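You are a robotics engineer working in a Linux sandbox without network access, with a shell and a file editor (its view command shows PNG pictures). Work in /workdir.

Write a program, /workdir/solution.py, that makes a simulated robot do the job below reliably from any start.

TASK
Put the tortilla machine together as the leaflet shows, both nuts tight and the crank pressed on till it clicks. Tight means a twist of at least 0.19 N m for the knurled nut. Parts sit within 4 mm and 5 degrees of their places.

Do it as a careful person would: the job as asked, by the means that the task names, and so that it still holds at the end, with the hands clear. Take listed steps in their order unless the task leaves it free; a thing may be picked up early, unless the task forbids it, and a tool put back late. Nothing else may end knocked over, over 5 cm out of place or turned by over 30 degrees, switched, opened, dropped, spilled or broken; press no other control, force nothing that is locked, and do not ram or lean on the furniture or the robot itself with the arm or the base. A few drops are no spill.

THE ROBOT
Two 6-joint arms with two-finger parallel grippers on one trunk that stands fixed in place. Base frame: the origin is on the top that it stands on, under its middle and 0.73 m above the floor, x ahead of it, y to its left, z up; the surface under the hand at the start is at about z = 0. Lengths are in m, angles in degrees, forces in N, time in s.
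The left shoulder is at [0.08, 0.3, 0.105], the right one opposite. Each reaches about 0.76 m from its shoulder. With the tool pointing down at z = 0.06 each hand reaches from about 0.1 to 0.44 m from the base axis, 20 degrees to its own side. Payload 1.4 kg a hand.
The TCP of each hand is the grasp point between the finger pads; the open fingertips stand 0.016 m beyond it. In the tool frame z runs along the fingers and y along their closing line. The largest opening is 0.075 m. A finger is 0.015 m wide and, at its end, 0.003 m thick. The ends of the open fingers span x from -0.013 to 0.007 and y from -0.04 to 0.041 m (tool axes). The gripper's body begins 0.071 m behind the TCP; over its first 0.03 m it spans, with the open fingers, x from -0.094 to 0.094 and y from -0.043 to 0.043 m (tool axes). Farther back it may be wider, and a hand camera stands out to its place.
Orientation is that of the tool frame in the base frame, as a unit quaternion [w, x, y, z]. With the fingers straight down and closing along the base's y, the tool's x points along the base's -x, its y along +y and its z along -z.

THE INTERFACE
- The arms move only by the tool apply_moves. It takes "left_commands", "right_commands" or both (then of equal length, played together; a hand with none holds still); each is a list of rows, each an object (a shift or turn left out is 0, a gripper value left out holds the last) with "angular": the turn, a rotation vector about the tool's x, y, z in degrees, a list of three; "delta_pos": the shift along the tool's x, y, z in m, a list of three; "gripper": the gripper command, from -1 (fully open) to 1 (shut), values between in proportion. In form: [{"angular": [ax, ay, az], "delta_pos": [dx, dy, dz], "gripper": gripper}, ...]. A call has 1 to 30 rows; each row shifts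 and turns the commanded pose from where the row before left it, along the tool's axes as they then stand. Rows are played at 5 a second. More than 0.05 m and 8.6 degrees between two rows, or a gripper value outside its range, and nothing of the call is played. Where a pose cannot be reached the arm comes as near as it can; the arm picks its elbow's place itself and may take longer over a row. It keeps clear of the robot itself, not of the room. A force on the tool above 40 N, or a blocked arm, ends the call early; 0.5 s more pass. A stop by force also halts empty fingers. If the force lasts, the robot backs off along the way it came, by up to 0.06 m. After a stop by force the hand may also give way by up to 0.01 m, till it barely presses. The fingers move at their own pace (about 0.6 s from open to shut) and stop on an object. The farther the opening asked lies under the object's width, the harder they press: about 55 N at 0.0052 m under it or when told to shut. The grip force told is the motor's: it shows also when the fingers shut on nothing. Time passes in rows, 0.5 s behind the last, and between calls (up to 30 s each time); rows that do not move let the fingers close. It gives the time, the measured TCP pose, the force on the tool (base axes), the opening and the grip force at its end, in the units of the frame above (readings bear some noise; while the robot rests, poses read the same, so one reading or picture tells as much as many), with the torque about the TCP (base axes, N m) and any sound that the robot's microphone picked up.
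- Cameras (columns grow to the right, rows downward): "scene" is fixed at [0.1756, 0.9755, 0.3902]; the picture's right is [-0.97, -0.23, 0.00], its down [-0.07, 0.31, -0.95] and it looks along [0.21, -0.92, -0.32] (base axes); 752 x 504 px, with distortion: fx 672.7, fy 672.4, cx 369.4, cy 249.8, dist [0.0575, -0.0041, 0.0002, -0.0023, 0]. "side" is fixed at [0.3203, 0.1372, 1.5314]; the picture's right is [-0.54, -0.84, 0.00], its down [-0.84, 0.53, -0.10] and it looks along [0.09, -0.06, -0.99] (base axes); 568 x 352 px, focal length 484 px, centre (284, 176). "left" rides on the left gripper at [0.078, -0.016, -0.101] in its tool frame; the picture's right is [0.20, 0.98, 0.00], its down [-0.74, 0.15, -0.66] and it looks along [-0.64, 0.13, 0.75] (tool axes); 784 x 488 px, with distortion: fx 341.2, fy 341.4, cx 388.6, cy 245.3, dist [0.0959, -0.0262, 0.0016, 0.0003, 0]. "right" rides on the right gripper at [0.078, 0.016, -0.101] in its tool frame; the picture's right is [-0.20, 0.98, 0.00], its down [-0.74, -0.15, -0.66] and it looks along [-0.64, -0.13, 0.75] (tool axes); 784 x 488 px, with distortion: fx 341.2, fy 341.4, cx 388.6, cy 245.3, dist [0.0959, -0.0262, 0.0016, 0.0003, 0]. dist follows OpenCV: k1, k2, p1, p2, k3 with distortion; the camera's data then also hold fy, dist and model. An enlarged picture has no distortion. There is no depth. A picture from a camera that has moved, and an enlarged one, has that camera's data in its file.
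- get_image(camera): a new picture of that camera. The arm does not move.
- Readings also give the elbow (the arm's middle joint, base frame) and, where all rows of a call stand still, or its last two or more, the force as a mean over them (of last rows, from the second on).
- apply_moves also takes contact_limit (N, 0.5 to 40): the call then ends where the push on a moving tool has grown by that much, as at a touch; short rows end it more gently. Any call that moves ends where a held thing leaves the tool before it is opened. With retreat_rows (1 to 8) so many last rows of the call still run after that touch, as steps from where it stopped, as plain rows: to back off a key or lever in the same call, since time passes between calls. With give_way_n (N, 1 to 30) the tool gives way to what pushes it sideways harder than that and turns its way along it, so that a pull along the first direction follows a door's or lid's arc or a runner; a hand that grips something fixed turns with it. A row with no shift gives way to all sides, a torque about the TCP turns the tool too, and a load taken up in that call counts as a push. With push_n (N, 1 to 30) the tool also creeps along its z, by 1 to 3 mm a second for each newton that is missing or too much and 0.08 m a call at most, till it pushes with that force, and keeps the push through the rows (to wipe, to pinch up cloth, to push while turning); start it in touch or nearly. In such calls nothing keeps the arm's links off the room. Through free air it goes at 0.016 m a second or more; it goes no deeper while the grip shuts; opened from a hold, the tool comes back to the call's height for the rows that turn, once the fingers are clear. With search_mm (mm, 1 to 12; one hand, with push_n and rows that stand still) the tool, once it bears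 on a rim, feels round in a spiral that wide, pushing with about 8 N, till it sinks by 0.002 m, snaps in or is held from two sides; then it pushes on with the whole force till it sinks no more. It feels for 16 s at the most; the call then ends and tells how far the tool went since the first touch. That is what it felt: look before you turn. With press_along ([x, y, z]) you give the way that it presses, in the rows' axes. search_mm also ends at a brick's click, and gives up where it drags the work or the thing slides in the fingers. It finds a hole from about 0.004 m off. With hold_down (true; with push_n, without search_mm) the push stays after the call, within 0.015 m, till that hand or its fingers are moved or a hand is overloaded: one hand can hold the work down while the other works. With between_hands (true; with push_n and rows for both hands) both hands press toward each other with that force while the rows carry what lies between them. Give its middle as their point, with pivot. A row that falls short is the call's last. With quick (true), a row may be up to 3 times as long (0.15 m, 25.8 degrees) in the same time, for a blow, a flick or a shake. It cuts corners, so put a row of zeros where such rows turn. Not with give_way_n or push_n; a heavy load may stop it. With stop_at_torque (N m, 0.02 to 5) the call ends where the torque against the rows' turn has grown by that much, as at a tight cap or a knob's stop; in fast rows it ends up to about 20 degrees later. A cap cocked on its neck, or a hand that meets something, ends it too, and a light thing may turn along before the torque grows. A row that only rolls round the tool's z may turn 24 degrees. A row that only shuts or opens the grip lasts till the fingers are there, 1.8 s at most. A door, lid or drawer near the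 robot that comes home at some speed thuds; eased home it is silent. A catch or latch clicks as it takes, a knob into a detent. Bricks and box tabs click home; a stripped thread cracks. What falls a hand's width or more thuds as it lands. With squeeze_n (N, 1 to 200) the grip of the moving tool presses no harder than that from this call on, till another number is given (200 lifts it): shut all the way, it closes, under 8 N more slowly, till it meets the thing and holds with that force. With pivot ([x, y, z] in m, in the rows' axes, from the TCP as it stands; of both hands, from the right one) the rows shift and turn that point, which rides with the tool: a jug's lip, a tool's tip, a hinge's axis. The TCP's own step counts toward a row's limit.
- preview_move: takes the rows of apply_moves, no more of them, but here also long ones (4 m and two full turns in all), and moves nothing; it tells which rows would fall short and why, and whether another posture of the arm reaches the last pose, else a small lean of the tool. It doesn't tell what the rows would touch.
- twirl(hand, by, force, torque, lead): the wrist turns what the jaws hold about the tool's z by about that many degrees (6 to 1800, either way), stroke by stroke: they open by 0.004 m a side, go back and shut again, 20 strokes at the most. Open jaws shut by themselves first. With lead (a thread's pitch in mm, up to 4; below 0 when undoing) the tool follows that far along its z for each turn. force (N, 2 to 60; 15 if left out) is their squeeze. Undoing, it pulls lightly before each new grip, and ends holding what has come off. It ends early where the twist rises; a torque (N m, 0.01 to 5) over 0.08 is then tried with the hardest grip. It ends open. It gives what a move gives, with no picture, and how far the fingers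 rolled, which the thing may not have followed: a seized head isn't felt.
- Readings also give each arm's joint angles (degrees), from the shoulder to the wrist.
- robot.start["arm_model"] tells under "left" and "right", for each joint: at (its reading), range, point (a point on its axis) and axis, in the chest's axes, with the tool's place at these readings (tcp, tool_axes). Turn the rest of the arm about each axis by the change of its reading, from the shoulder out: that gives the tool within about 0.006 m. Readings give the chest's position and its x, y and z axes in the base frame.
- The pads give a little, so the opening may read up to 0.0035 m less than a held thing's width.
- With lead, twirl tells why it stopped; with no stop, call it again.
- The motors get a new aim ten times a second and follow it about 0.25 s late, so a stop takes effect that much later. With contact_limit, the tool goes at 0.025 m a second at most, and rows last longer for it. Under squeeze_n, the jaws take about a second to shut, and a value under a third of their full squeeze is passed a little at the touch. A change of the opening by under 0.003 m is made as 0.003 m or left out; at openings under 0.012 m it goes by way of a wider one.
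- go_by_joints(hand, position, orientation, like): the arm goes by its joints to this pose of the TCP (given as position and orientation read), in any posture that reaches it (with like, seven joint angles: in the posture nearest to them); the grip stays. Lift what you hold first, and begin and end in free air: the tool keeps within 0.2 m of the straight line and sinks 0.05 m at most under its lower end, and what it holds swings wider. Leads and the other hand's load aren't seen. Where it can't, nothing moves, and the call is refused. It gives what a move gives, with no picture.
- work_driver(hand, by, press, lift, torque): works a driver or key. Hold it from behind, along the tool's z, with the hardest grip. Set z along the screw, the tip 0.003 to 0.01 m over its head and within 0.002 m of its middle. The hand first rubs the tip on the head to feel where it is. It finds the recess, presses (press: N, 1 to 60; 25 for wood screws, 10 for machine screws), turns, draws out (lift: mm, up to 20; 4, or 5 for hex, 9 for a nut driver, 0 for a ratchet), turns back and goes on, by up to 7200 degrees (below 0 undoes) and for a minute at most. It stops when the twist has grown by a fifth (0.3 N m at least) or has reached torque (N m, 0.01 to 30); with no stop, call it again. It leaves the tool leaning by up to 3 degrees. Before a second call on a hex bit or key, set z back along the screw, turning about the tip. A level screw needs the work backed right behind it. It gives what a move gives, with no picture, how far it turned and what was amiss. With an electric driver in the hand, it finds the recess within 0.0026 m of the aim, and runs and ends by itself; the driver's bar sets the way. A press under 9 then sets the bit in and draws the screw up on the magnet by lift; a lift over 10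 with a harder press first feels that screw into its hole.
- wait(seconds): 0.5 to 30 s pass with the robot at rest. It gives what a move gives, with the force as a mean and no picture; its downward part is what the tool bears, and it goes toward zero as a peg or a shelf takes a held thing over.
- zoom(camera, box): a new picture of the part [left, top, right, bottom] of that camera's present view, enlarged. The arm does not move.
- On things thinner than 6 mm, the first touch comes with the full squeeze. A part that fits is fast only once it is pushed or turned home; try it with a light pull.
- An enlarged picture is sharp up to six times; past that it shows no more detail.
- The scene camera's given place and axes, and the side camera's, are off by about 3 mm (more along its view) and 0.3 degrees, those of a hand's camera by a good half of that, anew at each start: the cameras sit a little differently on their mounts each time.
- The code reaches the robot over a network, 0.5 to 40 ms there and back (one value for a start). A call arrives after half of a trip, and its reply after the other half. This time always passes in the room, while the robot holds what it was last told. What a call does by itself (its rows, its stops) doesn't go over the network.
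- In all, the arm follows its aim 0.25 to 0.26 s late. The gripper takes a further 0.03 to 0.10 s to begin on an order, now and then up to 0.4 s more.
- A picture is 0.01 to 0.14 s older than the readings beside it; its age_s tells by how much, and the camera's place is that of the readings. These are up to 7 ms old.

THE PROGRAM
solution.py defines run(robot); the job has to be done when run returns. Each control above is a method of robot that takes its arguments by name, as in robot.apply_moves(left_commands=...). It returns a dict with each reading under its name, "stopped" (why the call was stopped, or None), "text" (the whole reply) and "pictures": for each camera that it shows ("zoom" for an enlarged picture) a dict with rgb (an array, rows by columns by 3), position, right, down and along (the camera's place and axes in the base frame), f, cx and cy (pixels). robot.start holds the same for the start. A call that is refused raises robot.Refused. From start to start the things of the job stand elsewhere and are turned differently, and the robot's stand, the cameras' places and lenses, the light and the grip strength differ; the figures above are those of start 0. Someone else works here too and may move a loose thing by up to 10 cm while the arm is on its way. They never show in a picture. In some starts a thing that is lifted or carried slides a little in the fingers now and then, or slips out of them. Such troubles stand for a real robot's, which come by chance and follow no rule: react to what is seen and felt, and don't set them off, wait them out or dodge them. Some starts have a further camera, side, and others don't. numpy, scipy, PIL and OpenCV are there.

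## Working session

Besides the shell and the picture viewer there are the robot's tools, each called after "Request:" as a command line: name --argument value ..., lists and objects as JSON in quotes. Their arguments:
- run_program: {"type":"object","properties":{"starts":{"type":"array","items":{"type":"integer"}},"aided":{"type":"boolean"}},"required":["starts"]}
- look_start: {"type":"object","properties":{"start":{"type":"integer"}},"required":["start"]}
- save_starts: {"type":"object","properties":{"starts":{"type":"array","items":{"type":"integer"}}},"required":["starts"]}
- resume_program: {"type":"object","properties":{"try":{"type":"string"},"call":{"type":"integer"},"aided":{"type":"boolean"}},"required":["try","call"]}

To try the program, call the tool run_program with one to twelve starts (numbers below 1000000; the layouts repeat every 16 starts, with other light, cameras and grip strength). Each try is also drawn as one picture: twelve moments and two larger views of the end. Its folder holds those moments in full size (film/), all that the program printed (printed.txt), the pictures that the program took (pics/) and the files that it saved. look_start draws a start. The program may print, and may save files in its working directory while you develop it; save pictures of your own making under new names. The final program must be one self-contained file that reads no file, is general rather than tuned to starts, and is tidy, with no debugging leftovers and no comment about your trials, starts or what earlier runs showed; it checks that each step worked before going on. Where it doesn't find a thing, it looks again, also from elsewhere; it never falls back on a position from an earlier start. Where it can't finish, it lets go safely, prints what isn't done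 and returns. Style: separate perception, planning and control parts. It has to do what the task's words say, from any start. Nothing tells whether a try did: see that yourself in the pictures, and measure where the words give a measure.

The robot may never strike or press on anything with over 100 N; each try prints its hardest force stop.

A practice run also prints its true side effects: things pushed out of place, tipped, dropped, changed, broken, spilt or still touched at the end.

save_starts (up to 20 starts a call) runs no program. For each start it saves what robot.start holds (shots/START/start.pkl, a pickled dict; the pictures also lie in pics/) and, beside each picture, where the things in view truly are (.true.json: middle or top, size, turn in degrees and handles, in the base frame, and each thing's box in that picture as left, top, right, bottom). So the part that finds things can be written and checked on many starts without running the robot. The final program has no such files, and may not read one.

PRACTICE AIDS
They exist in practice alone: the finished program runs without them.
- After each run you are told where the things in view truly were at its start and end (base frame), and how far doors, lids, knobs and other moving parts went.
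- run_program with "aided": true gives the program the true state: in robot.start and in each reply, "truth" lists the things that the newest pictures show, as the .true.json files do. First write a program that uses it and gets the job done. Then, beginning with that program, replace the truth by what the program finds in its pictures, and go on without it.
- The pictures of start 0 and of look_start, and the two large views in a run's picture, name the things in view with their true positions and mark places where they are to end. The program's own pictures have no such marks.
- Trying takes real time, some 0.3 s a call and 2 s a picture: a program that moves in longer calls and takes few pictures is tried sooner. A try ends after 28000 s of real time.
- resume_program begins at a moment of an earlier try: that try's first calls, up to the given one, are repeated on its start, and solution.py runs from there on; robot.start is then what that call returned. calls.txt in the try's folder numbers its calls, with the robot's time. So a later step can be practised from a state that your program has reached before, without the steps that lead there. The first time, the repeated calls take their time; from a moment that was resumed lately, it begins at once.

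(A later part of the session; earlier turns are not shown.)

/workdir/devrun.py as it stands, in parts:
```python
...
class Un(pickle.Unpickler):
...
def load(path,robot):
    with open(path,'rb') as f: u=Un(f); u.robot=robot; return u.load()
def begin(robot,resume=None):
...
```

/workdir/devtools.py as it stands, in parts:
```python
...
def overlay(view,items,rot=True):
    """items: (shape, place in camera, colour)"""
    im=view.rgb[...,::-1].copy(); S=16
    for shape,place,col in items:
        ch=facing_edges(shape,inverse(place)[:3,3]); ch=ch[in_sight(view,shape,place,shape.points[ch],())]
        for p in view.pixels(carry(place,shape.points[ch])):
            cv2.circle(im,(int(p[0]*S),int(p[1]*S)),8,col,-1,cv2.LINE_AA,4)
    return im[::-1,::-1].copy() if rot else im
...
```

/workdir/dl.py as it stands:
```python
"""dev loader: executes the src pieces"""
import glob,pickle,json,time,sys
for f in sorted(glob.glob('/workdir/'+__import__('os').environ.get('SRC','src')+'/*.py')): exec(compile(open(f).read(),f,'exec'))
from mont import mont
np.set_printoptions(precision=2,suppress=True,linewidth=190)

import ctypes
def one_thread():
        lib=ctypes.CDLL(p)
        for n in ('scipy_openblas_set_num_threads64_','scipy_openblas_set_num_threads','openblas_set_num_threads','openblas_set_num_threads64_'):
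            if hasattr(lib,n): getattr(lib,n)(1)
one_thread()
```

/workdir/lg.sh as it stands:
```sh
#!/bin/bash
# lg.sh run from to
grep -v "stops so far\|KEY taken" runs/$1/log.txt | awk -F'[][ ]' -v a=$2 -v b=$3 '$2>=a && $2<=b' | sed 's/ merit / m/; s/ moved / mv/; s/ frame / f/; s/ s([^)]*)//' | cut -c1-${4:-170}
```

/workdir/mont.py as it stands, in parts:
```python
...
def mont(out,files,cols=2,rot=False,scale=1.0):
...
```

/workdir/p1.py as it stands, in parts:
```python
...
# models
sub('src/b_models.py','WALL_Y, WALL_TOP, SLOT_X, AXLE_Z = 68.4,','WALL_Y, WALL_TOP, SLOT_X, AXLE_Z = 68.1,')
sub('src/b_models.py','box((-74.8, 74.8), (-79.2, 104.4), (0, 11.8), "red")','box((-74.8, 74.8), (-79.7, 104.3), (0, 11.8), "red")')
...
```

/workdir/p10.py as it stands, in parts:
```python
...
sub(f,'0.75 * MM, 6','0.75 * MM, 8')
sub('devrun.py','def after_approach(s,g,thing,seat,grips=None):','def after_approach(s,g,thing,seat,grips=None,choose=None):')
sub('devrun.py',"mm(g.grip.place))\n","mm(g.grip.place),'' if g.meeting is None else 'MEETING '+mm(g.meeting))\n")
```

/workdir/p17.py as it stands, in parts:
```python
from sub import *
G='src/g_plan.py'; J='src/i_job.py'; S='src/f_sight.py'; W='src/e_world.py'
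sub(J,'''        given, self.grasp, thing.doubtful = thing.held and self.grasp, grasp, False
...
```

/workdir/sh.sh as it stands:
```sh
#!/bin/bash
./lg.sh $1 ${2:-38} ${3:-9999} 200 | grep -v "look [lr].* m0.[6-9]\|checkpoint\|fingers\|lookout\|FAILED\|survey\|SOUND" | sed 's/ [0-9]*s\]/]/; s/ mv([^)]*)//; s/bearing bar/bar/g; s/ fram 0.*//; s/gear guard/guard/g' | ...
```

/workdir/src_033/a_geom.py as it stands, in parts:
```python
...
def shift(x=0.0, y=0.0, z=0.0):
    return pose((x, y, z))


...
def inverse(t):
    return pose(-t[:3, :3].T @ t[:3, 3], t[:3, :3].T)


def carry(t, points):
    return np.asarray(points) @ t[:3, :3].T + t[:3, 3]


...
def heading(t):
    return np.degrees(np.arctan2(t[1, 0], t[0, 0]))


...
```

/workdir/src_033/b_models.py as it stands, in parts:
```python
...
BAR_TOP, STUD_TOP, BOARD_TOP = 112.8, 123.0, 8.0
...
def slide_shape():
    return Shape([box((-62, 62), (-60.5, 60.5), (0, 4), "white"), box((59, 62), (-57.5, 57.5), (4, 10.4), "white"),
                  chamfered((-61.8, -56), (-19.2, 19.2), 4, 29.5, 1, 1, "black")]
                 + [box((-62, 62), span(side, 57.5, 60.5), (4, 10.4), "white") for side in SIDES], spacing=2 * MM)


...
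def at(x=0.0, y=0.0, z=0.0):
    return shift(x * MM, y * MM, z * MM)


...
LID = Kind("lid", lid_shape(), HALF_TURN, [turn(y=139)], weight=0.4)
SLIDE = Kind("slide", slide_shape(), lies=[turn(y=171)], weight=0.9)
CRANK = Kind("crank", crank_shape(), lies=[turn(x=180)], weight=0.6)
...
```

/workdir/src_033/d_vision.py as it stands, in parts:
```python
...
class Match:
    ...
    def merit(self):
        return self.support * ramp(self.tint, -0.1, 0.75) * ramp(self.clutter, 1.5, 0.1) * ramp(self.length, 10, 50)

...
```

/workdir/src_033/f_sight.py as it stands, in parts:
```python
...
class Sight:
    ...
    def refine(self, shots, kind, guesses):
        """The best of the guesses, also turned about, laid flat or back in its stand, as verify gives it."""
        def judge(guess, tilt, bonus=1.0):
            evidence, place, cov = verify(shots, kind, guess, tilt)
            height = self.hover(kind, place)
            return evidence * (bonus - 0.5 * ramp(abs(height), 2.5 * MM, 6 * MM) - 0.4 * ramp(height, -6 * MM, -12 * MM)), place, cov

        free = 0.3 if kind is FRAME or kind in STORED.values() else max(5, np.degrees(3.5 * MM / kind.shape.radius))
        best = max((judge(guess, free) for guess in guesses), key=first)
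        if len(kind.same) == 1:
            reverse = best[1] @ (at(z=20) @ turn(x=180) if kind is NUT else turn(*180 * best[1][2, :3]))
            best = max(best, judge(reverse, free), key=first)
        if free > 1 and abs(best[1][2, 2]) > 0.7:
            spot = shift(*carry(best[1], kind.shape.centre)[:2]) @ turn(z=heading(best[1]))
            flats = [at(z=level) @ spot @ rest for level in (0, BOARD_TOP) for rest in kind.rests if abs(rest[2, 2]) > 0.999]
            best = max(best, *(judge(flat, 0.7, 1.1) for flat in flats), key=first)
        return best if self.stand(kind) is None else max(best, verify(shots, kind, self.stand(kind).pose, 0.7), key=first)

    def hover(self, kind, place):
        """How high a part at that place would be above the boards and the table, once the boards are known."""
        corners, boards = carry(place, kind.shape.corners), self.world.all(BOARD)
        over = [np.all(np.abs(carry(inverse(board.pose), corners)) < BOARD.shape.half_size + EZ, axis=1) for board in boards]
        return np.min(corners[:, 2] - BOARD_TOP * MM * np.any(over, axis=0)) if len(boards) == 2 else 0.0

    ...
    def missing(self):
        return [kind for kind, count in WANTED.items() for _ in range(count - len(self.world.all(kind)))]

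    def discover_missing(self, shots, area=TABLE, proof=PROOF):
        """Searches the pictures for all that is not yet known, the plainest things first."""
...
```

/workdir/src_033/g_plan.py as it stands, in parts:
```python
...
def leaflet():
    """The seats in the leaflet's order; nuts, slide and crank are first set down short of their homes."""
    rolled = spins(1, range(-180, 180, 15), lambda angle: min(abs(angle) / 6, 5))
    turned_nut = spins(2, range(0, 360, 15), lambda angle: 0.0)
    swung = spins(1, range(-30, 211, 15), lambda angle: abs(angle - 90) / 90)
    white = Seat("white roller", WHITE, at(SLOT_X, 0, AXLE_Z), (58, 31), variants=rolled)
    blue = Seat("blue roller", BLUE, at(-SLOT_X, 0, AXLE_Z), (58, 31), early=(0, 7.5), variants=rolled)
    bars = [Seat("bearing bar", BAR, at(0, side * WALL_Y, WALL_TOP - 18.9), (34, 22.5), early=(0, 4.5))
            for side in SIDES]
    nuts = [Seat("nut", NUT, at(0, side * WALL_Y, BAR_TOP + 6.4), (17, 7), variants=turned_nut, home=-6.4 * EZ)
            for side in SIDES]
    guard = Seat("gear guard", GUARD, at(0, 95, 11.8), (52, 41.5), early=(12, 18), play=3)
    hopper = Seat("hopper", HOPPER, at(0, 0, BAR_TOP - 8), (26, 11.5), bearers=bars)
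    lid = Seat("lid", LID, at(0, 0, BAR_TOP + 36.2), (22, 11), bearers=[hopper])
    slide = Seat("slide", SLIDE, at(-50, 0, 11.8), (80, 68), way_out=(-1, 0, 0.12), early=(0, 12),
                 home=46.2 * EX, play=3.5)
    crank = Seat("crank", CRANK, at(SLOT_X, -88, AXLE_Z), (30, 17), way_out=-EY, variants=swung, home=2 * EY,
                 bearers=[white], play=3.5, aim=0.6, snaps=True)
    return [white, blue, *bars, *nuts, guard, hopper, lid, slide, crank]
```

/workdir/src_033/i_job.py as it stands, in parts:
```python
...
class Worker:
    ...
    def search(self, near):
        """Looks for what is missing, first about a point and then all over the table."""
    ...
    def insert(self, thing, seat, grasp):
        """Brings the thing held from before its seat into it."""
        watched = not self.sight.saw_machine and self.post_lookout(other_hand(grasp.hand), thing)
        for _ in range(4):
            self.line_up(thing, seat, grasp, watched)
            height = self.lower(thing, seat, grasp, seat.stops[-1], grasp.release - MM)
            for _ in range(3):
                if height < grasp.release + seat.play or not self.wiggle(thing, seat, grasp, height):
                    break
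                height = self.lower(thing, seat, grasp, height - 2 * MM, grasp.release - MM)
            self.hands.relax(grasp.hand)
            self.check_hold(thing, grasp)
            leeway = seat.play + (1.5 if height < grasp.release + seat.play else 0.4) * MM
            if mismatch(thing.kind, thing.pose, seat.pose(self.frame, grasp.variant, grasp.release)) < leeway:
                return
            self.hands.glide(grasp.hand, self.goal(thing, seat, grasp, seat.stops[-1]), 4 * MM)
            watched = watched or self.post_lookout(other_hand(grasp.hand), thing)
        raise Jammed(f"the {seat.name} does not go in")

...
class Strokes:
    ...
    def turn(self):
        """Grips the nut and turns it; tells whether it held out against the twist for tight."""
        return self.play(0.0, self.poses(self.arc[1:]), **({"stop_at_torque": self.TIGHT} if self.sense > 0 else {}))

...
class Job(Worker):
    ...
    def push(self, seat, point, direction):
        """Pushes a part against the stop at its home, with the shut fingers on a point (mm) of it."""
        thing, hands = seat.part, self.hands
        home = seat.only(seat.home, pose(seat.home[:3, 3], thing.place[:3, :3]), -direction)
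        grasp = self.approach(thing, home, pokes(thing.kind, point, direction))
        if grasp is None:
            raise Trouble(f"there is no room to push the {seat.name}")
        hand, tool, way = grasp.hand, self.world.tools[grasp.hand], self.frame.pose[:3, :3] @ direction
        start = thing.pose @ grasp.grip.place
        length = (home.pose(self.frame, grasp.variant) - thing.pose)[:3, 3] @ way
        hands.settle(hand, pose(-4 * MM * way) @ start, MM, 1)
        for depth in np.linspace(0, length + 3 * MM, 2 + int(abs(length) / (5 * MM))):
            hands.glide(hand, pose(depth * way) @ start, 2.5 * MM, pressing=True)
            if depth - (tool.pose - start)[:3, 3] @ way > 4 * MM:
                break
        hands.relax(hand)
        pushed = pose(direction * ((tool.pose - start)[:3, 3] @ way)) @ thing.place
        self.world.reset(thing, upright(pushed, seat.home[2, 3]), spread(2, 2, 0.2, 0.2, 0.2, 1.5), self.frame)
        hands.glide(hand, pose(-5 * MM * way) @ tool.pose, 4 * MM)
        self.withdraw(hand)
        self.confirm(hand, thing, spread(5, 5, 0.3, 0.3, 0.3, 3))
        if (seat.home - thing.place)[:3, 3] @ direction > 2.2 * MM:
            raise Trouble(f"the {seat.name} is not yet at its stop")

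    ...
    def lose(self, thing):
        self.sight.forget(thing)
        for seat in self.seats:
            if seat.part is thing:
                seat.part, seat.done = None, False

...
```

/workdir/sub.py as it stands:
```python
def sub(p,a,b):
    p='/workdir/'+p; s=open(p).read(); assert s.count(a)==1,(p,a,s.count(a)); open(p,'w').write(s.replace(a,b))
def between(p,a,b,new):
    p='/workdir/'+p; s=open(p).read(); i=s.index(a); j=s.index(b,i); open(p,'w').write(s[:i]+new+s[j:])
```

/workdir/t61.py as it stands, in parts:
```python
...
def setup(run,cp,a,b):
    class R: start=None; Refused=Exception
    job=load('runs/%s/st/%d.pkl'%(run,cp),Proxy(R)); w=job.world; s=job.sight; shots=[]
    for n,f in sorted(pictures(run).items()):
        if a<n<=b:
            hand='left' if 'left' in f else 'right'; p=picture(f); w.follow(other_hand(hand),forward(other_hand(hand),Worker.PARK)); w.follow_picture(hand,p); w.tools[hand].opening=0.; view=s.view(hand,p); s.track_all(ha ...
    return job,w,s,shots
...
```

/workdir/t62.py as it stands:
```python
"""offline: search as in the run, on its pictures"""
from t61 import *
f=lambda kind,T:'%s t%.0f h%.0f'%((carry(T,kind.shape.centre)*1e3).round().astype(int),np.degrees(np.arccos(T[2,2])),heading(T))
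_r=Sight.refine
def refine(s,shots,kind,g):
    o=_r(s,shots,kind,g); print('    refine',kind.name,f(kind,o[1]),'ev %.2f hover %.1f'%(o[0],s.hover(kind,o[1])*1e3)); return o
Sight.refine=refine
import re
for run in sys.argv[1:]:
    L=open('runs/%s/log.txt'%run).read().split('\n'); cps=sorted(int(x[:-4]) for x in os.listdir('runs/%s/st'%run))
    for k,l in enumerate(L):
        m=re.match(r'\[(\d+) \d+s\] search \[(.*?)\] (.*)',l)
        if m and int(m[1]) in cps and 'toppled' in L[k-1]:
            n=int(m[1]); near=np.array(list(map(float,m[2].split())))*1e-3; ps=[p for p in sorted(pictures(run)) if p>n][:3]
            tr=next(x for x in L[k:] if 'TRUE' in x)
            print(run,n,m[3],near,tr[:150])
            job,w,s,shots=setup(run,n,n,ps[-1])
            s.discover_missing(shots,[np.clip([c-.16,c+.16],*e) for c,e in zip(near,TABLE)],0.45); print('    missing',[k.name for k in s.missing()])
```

```bash
cd /workdir && cat > t66.py <<'EOF'
import re,glob,numpy as np,collections,sys
D=collections.defaultdict(list); W=collections.defaultdict(list); Lo=collections.defaultdict(list); H=collections.defaultdict(list)
for f in sorted(sum((glob.glob('runs/%s*/log.txt'%p) for p in sys.argv[1:]),[])):
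    if int(f.split('start')[1].split('/')[0])>=1000: continue
    low=[];wig=0;lastz=None;prev=None
    for l in open(f):
        m=re.search(r' lower \S+: (\S+)',l)
        if m: low.append(float(m[1]))
        if 'wiggle' in l: wig+=1
        m=re.search(r' look . (.*?) merit.* at \((.*?)\)',l)
        if m: prev,lastz=lastz,list(map(float,m[2].replace('|',' ').split()))
        m=re.search(r'\] DONE (.*) \((.*)\)',l)
        if m:
            D[m[1]].append(list(map(float,m[2].replace('|',' ').split()))); W[m[1]].append(wig); Lo[m[1]].append(low[-1] if low else np.nan); H[m[1]].append(prev[2]); low=[];wig=0
for k in D:
    a=np.array(D[k]); print('%-13s n%d z %.2f sd %.2f | held z %.2f sd %.2f | last lower %.2f sd %.2f max %.1f | wiggles'%(k,len(a),a[:,2].mean(),a[:,2].std(),np.mean(H[k]),np.std(H[k]),np.nanmean(Lo[k]),np.nanstd(Lo[k]),np.nanmax(Lo[k])),np.bincount(W[k]), 'xy',np.abs(a[:,:2]).mean(0).round(1))
EOF
python t66.py 027 029 033; ./lg.sh 033_start116 325 530 200 | sed 's/ [0-9]*s\]/]/; s/ mv([^)]*)//' | grep -v "look l" | cut -c1-110 | grep -B1 -A2 "lower\|DONE" | grep -v "^--" | head -70
```

```text
white roller  n21 z 80.90 sd 0.33 | held z 81.19 sd 0.35 | last lower 1.08 sd 0.38 max 1.7 | wiggles [19  0  2] xy [23.3  0.9]
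blue roller   n21 z 80.60 sd 0.20 | held z 85.95 sd 1.18 | last lower 6.23 sd 1.08 max 8.4 | wiggles [20  1] xy [23.7  0.8]
bearing bar   n42 z 86.82 sd 0.63 | held z 87.23 sd 0.87 | last lower 1.03 sd 0.75 max 2.9 | wiggles [38  3  0  1] xy [ 0.7 68.5]
nut           n41 z 113.56 sd 0.17 | held z 86.57 sd 0.25 | last lower -0.34 sd 0.79 max 1.9 | wiggles [23 17  0  0  1] xy [ 0.2 68. ]
gear guard    n18 z 13.78 sd 0.41 | held z 25.28 sd 2.50 | last lower 13.34 sd 2.52 max 18.6 | wiggles [18] xy [ 1.5 94.8]
hopper        n18 z 105.31 sd 0.49 | held z 106.82 sd 3.36 | last lower 0.99 sd 0.87 max 2.0 | wiggles [16  2] xy [0.5 0.6]
lid           n18 z 149.74 sd 0.55 | held z 150.62 sd 0.44 | last lower 1.77 sd 0.63 max 3.0 | wiggles [10  3  2  2  1] xy [1.2 1. ]
slide         n18 z 12.00 sd 0.12 | held z 13.10 sd 0.83 | last lower -1.14 sd 0.94 max 0.8 | wiggles [14  3  1] xy [4.  1.7]
crank         n18 z 79.18 sd 0.31 | held z 79.40 sd 0.47 | last lower -0.10 sd 0.75 max 1.5 | wiggles [11  7] xy [24.1 84.7]
[338]  look r hopper m0.75  at (0.2 0.2 115.1|0.4 -0.1 179.9) fram 0.76/445
[340]  lower 11.5->-1.0: 7.1 [1. 0. 0.]
[341]  wiggle True
[343]  lower 5.1->-1.0: 2.0 [2. 3. 1.]
[345]  look r hopper m0.76  at (1.0 0.2 106.7|-0.5 -0.8 179.8) fram 0.74/515
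[348]  look r hopper m0.78  at (1.1 0.5 105.4|-0.4 -0.2 179.8) fram 0.72/488
[348] DONE hopper (1.1 0.5 105.4|-0.4 -0.2 179.8)
[348] == checkpoint hopper cpu 121 mem 327
[351]  look r lid m0.70  at (106.8 -446.1 7.1|-1.1 -0.1 -179.5) -
[365]  look r lid m0.66  at (0.6 0.2 159.7|1.1 -0.9 -180.0) hopp 0.76/2131
[368]  lower 11.0->-1.0: 2.5 [1. 2. 1.]
[372]  wiggle False
[374]  look r lid m0.67  at (1.9 1.2 152.5|3.2 -1.5 -179.6) hopp 0.79/1652
[387]  look r lid m0.66  at (1.0 0.3 159.9|0.6 0.3 -179.9) hopp 0.77/2198
[391]  lower 11.0->-1.0: 2.1 [1. 2. 2.]
[395]  wiggle False
[397]  look r lid m0.68  at (1.4 1.5 150.8|-0.6 -0.6 179.8) hopp 0.77/1697
[401]  look r lid m0.67  at (0.4 1.2 158.0|-0.2 -0.3 -179.8) hopp 0.78/1954
[405]  lower 11.0->-1.0: 2.3 [1. 1. 2.]
[409]  wiggle False
[411]  look r lid m0.66  at (1.4 1.9 150.5|-0.5 -0.3 179.7) hopp 0.77/1705
[414]  look r lid m0.66  at (3.1 0.9 149.4|-1.3 0.2 -179.9) hopp 0.76/1444
[414] DONE lid (3.1 0.9 149.4|-1.3 0.2 -179.9)
[414] == checkpoint lid cpu 137 mem 327
[417]  look r slide m0.80  at (19.8 -215.3 9.9|-0.1 -0.2 -6.4) -
[439]  look r slide m0.73  at (-117.3 -0.7 20.2|-0.2 0.0 -0.1) fram 0.70/834
[453]  lower 68.0->-1.0: 1.6 [-2.  1.  2.]
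[455]  look r slide m0.73  at (-51.8 -1.5 14.8|0.8 -0.1 0.9) fram 0.76/984
[457]  lookout True [  0. -19. 110.  85.  75. -60.]
[468]  look r slide m0.74  at (-118.9 -1.8 21.4|0.6 -0.2 -0.3) fram 0.70/834
[483]  lower 68.0->-1.0: -0.3 [-2.  0.  2.]
[485]  look r slide m0.71  at (-49.5 0.5 15.1|2.1 0.8 1.1) fram 0.73/975
[489]  look r slide m0.76  at (-116.5 -1.1 19.8|-0.8 -0.3 -0.5) fram 0.67/715
[493]  look r slide m0.75  at (-117.1 -0.3 21.7|-0.3 -0.1 -0.5) blue 0.90/365
[496]  lower 68.0->-1.0: 62.3 [-3.  0. -1.]
[500]  wiggle False
[502]  look r slide m0.75  at (-111.7 -0.0 20.3|-0.6 1.0 0.1) blue 0.91/307
[513]  look r slide m0.75  at (-118.1 -2.6 22.3|-0.6 -0.4 -0.1) blue 0.90/357
[516]  lower 68.0->-1.0: 63.0 [-3. -2. -1.]
[518]  wiggle True
```

```bash
cd /workdir && f() { ./lg.sh $1 $2 $3 200 | sed 's/ [0-9]*s\]/]/; s/ mv([^)]*)//' | grep -v "checkpoint\|KEY" | cut -c1-125; echo; }; f 033_start109 468 505; f 033_start112 428 462; f 033_start114 168 192; f 033_start111 425 500
```

```text
[471]  look l slide m0.72  at (-50.1 -1.4 12.4|0.3 0.1 1.4) hopp 0.70/1753
[473]  look l slide m0.71  at (-49.9 -1.2 12.7|0.3 -0.0 1.3) blue 0.90/792
[473] approach slide left c2.7 rel0.0 w0.0 (-72.8 -0.6 28.3|112.6 99.4 24.5) 
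[490]  look l slide m0.71  at (-6.8 -0.8 11.9|0.1 0.1 0.1) hopp 0.68/2005
[490] PRINT slide: the slide is not yet at its stop
[490] FAILED slide (-6.8 -0.8 11.9|0.1 0.1 0.1)
[492]  look l slide m0.71  at (-6.1 -0.8 12.0|0.1 0.2 0.1) hopp 0.62/2161
[494]  look l slide m0.69  at (-4.7 -0.8 13.6|0.7 -0.1 0.2) hopp 0.68/1558
[494] approach slide left c2.7 rel0.0 w0.0 (-72.8 -0.6 28.3|112.6 99.4 24.5) 
[502]  look l slide m0.73  at (-4.7 -1.6 12.0|-0.1 0.0 -0.0) hopp 0.60/2114
[502] DONE slide (-4.7 -1.6 12.0|-0.1 0.0 -0.0)
[505]  look r crank m0.76  at (0.5 -351.1 18.3|-0.4 -0.4 -3.5) -

[430]  look l slide m0.74  at (-48.7 -0.0 12.5|0.2 0.4 1.2) hopp 0.70/1924
[432]  look l slide m0.73  at (-47.7 1.3 13.2|-0.0 0.2 1.2) hopp 0.67/1514
[432] approach slide left c2.7 rel0.0 w0.0 (-72.8 -0.6 28.3|112.6 99.4 24.5) 
[448]  look l slide m0.71  at (-6.6 -1.0 11.9|0.0 0.1 0.6) hopp 0.64/1950
[448] PRINT slide: the slide is not yet at its stop
[448] FAILED slide (-6.6 -1.0 11.9|0.0 0.1 0.6)
[450]  look l slide m0.78  at (-5.0 -1.4 12.1|-0.1 -0.1 0.5) hopp 0.61/2117
[452]  look l slide m0.70  at (-3.8 1.2 13.5|0.5 -0.2 1.0) hopp 0.65/1610
[452] approach slide left c2.7 rel0.0 w0.0 (-72.8 -0.6 28.3|112.6 99.4 24.5) 
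[460]  look l slide m0.75  at (-4.0 -2.9 11.9|-0.0 0.0 -0.6) hopp 0.65/2106
[460] DONE slide (-4.0 -2.9 11.9|-0.0 0.0 -0.6)

[169]  lower 16.4->0.5: 1.3 [ 1. -1.  1.]
[171]  look l bearing bar m0.76  at (0.0 66.8 88.0|-0.0 0.4 -0.3) blue 0.80/852
[174]  look l bearing bar m0.78  at (-0.2 67.6 87.4|0.8 0.8 0.1) blue 0.84/835
[174] DONE bearing bar (-0.2 67.6 87.4|0.8 0.8 0.1)
[176]  look l nut m0.66  at (-98.5 277.7 3.0|9.7 -17.4 1.0) -
[178]  look l nut m0.56  at (-97.5 278.1 1.1|8.8 -16.1 3.1) -
[178] approach nut left c1.2 rel0.0 w24.8 (-0.1 -0.0 20.7|26.6 -168.0 2.3) 
[182]  fingers l 0.0 -> 22.5 F 52.3
[184]  look l nut m0.77  at (-100.0 275.5 29.0|3.0 2.3 3.5) -
[184] PRINT nut: a pose is out of reach
[184] FAILED nut 
[185]  fingers l 0.0 -> 22.5 F 52.1
[187]  look l nut m0.73  at (-2.0 -68.5 133.2|0.5 -0.4 -59.8) bear 0.74/749
[192]  look l nut m0.79  at (-0.1 -67.6 126.1|-0.0 0.1 -60.3) whit 0.81/627

[427]  fingers r 0.0 -> 5.6 F 49.6
[428] STOP apply_moves stopped in row 6 (right hand): the held thing left the tool; the commanded pose is now the measured on
[428] PRINT slide: the right hand was stopped (stopped in row 6 (right hand): the held thing left the tool; the commanded pos
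[428] FAILED slide 
[429]  fingers r 0.0 -> 0.0 F 34.6
[429] search [ 358. -221.   31.] ['slide']
[435] searched; missing []
[435] approach: no grasp
[435] approach: no grasp
[435] look again slide
[437]  lookout True [60.  8. 81. 84. 75. 60.]
[438]  look l slide m0.68  at (11.4 -190.1 21.9|114.5 128.0 -7.4) fram 0.69/782
[440]  lookout True [11. -2. 94. 68. 75. 61.]
[441]  look r slide m0.57  at (12.4 -191.6 18.7|114.5 127.9 -6.3) bear 0.74/190
[441] approach: no grasp
[441] approach: no grasp
[441] PRINT slide: the slide cannot be gripped where it seems to lie
[441] FAILED slide 
[441] search [ 344. -210.   19.] ['slide']
[447] searched; missing []
[449]  look r slide m0.81  at (23.3 -205.1 9.3|-0.2 -0.4 6.5) -
[451]  look r slide m0.83  at (23.2 -204.5 8.7|-0.9 -0.4 6.5) -
[451] approach slide right c0.0 rel0.0 w5.8 (-59.0 -2.0 28.5|-127.3 127.3 0.0) 
[455]  fingers r 0.0 -> 5.4 F 49.9
[457]  look r slide m0.81  at (22.2 -205.6 37.5|-0.9 -0.0 7.0) -
[460]  look r slide m0.76  at (-128.1 -0.8 18.4|0.5 0.1 0.7) fram 0.63/871
[465]  look r slide m0.75  at (-120.7 -0.7 20.9|-0.4 0.4 0.2) fram 0.70/842
[479]  lower 68.0->-1.0: -1.6 [-1. -2. -1.]
[481]  look r slide m0.71  at (-50.5 -1.2 12.7|0.6 -0.1 -0.3) fram 0.81/925
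[484]  look r slide m0.73  at (-51.0 -1.1 12.1|0.6 1.0 0.3) hopp 0.84/1199
[487]  look l slide m0.75  at (-50.2 -3.5 11.6|0.5 -0.1 0.4) hopp 0.69/1696
[489]  look l slide m0.71  at (-47.2 -4.1 12.2|0.5 -0.3 0.6) hopp 0.71/1512
[489] approach slide left c2.7 rel0.0 w0.0 (-72.8 -0.6 28.3|112.6 99.4 24.5) 
```

```bash
cd /workdir && cat > t67.py <<'EOF'
"""offline: one search. run checkpoint last_picture x y"""
from t61 import *
f=lambda kind,T:'%s t%.0f h%.0f'%((carry(T,kind.shape.centre)*1e3).round().astype(int),np.degrees(np.arccos(T[2,2])),heading(T))
run,cp,last=sys.argv[1],int(sys.argv[2]),int(sys.argv[3]); near=np.array(list(map(float,sys.argv[4:6])))*1e-3
_l=load
def load2(path,r):
    job=_l(path,r); s=job.sight
    for t in list(job.world.things):
        if t.held or t is job.unseen: job.lose(t)
    return job
import t61; t61.load=load2
job,w,s,shots=setup(run,cp,cp,last)
_v=dl.verify
def v(shots,kind,place,tilt):
    o=_v(shots,kind,place,tilt); print('  ',f(kind,place),'->',f(kind,o[1]),'ev %.2f hover %.1f'%(o[0],s.hover(kind,o[1])*1e3)); return o
dl.verify=v
_s=dl.scan
def sc(view,camera,kind,rest,*a):
    o=_s(view,camera,kind,rest,*a); print('scan',['%.2f %s'%(x,f(kind,p)) for x,p in o]); return o
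dl.scan=sc
s.discover_missing(shots,[np.clip([c-.16,c+.16],*e) for c,e in zip(near,TABLE)],0.45); print('missing',[k.name for k in s.missing()],f(w.things[-1].kind,w.things[-1].pose))
mont('v/a.jpg',[overlay(sh.view,[(t.kind.shape,inverse(sh.camera)@t.pose,(0,255,0)) for t in w.things[-1:]]) for sh in shots],2,scale=0.8)
EOF
python t67.py 033_start111 428 435 358 -221
```

```text
scan ['0.68 [ 353 -226   19] t0 h7', '0.66 [ 360 -219   19] t0 h-90', '0.62 [ 353 -226   19] t0 h-173']
scan ['0.73 [ 353 -219   10] t171 h-172', '0.67 [ 353 -219   10] t171 h90', '0.66 [ 353 -219   10] t171 h-83']
scan ['0.66 [ 353 -226   19] t0 h98', '0.66 [ 360 -219   19] t0 h7', '0.60 [ 353 -219   19] t0 h-173']
scan ['0.73 [ 353 -226   10] t171 h-172', '0.59 [ 353 -226   10] t171 h-83', '0.59 [ 353 -226   10] t171 h97']
scan ['0.67 [ 353 -226   19] t0 h7', '0.62 [ 353 -226   19] t0 h-173', '0.60 [ 353 -226   19] t0 h-83']
scan ['0.69 [ 353 -219   10] t171 h-172', '0.67 [ 347 -212   10] t171 h97', '0.66 [ 347 -205   10] t171 h7']
   [ 353 -226   10] t171 h-172 -> [ 354 -223   -2] t178 h-173 ev 1.14 hover -25.2
   [ 353 -226   19] t0 h7 -> [ 349 -224   38] t6 h7 ev 0.47 hover 8.9
   [ 353 -219   10] t171 h90 -> [ 346 -214   18] t170 h97 ev 0.95 hover 2.5
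   [ 353 -226   19] t0 h-173 -> [ 353 -226   19] t0 h-173 ev -0.35 hover -4.0
   [ 353 -219   10] t171 h-83 -> [ 354 -223    0] t178 h-83 ev 1.05 hover -22.2
   [ 345 -209   18] t170 h-83 -> [ 346 -216   16] t173 h-83 ev 0.68 hover -0.2
   [ 346 -214   15] t0 h97 -> [ 360 -219   13] t0 h97 ev -0.27 hover -10.1
   [ 346 -214   23] t0 h97 -> [ 359 -221   20] t0 h97 ev -0.32 hover -2.7
missing [] [ 346 -209   17] t170 h97
```

View /workdir/v/a.jpg

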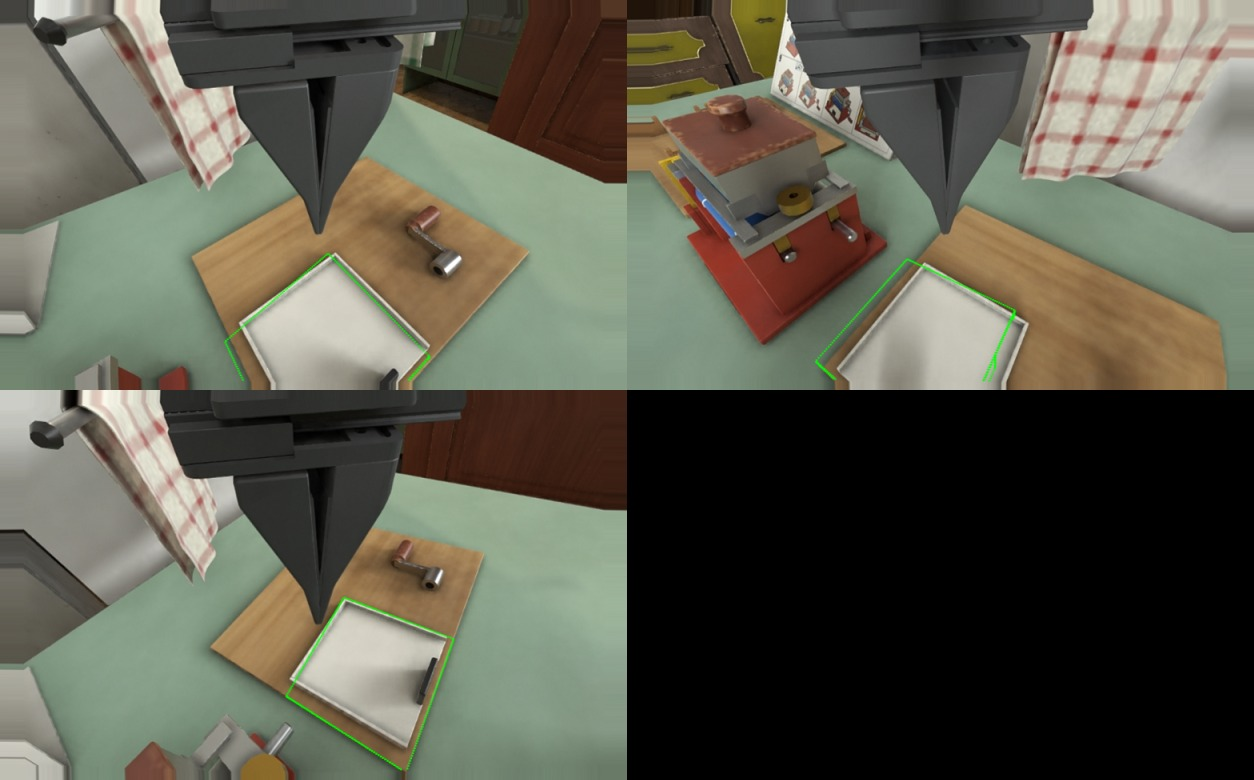

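```bash
cd /workdir && cat > p18.py <<'EOF'
from sub import *
G='src/g_plan.py'; J='src/i_job.py'; S='src/f_sight.py'; M='src/b_models.py'
sub(S,'''        best = max((judge(guess, free) for guess in guesses), key=first)
''','''        grounded = [shift(z=-self.hover(kind, guess)) @ guess for guess in guesses if self.hover(kind, guess) and free > 1]
        best = max([judge(guess, free) for guess in guesses] + [judge(guess, 0.7) for guess in grounded], key=first)
''')
sub(M,'''slide_shape(), lies=[turn(y=171)], weight''','''slide_shape(), weight''')
sub(G,'''at(0, 0, BAR_TOP - 8), (26, 11.5)''','''at(0, 0, BAR_TOP - 7.5), (26, 11)''')
sub(G,'''at(0, 0, BAR_TOP + 36.2), (22, 11)''','''at(0, 0, BAR_TOP + 37.4), (21, 10)''')
sub(J,'''            leeway = seat.play + (1.5 if height < grasp.release + seat.play else 0.4) * MM
''','''            leeway = seat.play * (1.75 if height < grasp.release + seat.play else 1.2)
''')
sub(J,'''np.linspace(0, length + 3 * MM,''','''np.linspace(0, length + 6 * MM,''')
EOF
python p18.py; python t67.py 033_start111 428 435 358 -221 | grep -v scan; python t62.py $(ls runs | grep "^032") 2>&1 | grep -v "^032" | grep refine | head -20
```

```text
   [ 353 -226   19] t0 h7 -> [ 348 -221   39] t6 h7 ev 0.49 hover 9.0
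   [ 353 -226   19] t0 h-173 -> [ 353 -226   19] t0 h-173 ev -0.32 hover -4.0
   [ 360 -219   19] t0 h-90 -> [ 352 -222   26] t1 h-83 ev 0.06 hover 1.4
   [ 353 -226   19] t0 h98 -> [ 356 -217   12] t18 h91 ev 0.05 hover -36.9
   [ 353 -226   23] t0 h7 -> [ 355 -222   27] t2 h7 ev 0.80 hover 2.3
   [ 353 -226   23] t0 h-173 -> [ 353 -226   23] t0 h-173 ev -0.34 hover 0.0
   [ 360 -219   23] t0 h-90 -> [ 354 -221   24] t2 h-83 ev 0.00 hover -0.8
   [ 353 -226   23] t0 h98 -> [ 358 -223   20] t0 h97 ev -0.16 hover -3.0
   [ 355 -222   27] t2 h-173 -> [ 355 -222   27] t2 h-173 ev -0.31 hover 2.3
   [ 355 -222   15] t0 h7 -> [ 355 -222   23] t0 h7 ev 0.87 hover 0.3
   [ 355 -222   23] t0 h7 -> [ 355 -222   24] t0 h7 ev 0.88 hover 1.0
missing [] [ 355 -222   24] t0 h7
```

```bash
cd /workdir && python - <<'EOF'
from sub import *
sub('devrun.py','''    with open(path,'rb') as f: u=Un(f); u.robot=robot; return u.load()''','''    with open(path,'rb') as f: u=Un(f); u.robot=robot; job=u.load()
    vars(job.sight).setdefault('mirages',[]); vars(job.sight).setdefault('last_seen',{}); return job''')
EOF
python t62.py $(ls runs | grep "^032") 2>&1 | grep -v "^032" | grep -v missing | head -24
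```

```text
    refine bearing bar [237 280   9] t80 h-124 ev 0.88 hover 0.4
    refine bearing bar [657 148   2] t70 h-105 ev -0.02 hover -11.8
    refine bearing bar [ 257 -185   11] t81 h-88 ev -0.00 hover -4.8
    refine white roller [344 356  33] t0 h-0 ev 0.88 hover 1.4
    refine crank [ 331 -277   16] t180 h120 ev 0.90 hover -1.7
    refine bearing bar [203 316  15] t179 h93 ev 0.83 hover 0.8
    refine bearing bar [378 201  16] t80 h-179 ev 0.72 hover -0.5
    refine bearing bar [514 284  17] t30 h90 ev 0.03 hover 3.2
    refine bearing bar [501 297  21] t1 h90 ev -0.02 hover 7.6
    refine nut [443 201  15] t180 h-1 ev 1.08 hover -0.8
    refine nut [238 238  13] t151 h-87 ev 0.87 hover 0.3
    refine bearing bar [207 122  21] t177 h148 ev 0.92 hover 2.1
    refine bearing bar [415 114  15] t80 h-180 ev 0.85 hover -1.7
    refine nut [351 160  15] t180 h-88 ev 1.15 hover -0.3
    refine lid [ 223 -191   19] t179 h-49 ev 0.64 hover 2.2
    refine gear guard [ 199 -124    4] t86 h-174 ev 1.11 hover -1.2
```

```bash
cd /workdir && ls && wc -l src/*.py
```

```text
__pycache__
arms.pkl
build.py
chaos.py
crop.py
devrun.py
devtools.py
dl.py
dv.py
e1.py
e2.py
e3.py
e4.py
e5.py
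e6.py
e7.py
ev.sh
kin0.py
lg.sh
lib0.py
m_frame.py
m_grip.py
m_p1.py
m_p2.py
m_p3.py
m_roll.py
meas.py
mont.py
o1.txt
o2.txt
ovs.py
p1.py
p10.py
p11.py
p12.py
p13.py
p14.py
p15.py
p16.py
p17.py
p18.py
p2.py
p3.py
p4.py
p5.py
p6.py
p7.py
p8.py
p9.py
pics
replay.py
runs
sh.sh
sheet.py
shots
sol_020.py
sol_023.py
sol_built_027.py
sol_built_030.py
sol_built_033.py
sol_full.py
sol_mix.py
solution.py
src
src_025
src_030
src_033
start0
sub.py
t1.py
t10.py
t11.py
t12.py
t13.py
t14.py
t15.py
t16.py
t17.py
t18.py
t19.py
t2.py
t20.py
t21.py
t22.py
t23.py
t24.py
t25.py
t26.py
t27.py
t28.py
t29.py
t3.py
t30.py
t31.py
t32.py
t33.py
t34.py
t35.py
t36.py
t37.py
t38.py
t39.py
t4.py
t40.py
t41.py
t42.py
t43.py
t44.py
t45.py
t46.py
t47.py
t48.py
t49.py
t5.py
t50.py
t51.py
t52.py
t53.py
t54.py
t55.py
t56.py
t57.py
t58.py
t59.py
t6.py
t60.py
t61.py
t62.py
t63.py
t64.py
t65.py
t66.py
t67.py
t7.py
t8.py
t9.py
tab.py
truth.py
v
   230 src/a_geom.py
   168 src/b_models.py
    96 src/c_kin.py
   302 src/d_vision.py
   179 src/e_world.py
   324 src/f_sight.py
   592 src/g_plan.py
   130 src/h_control.py
   639 src/i_job.py
  2660 total
```

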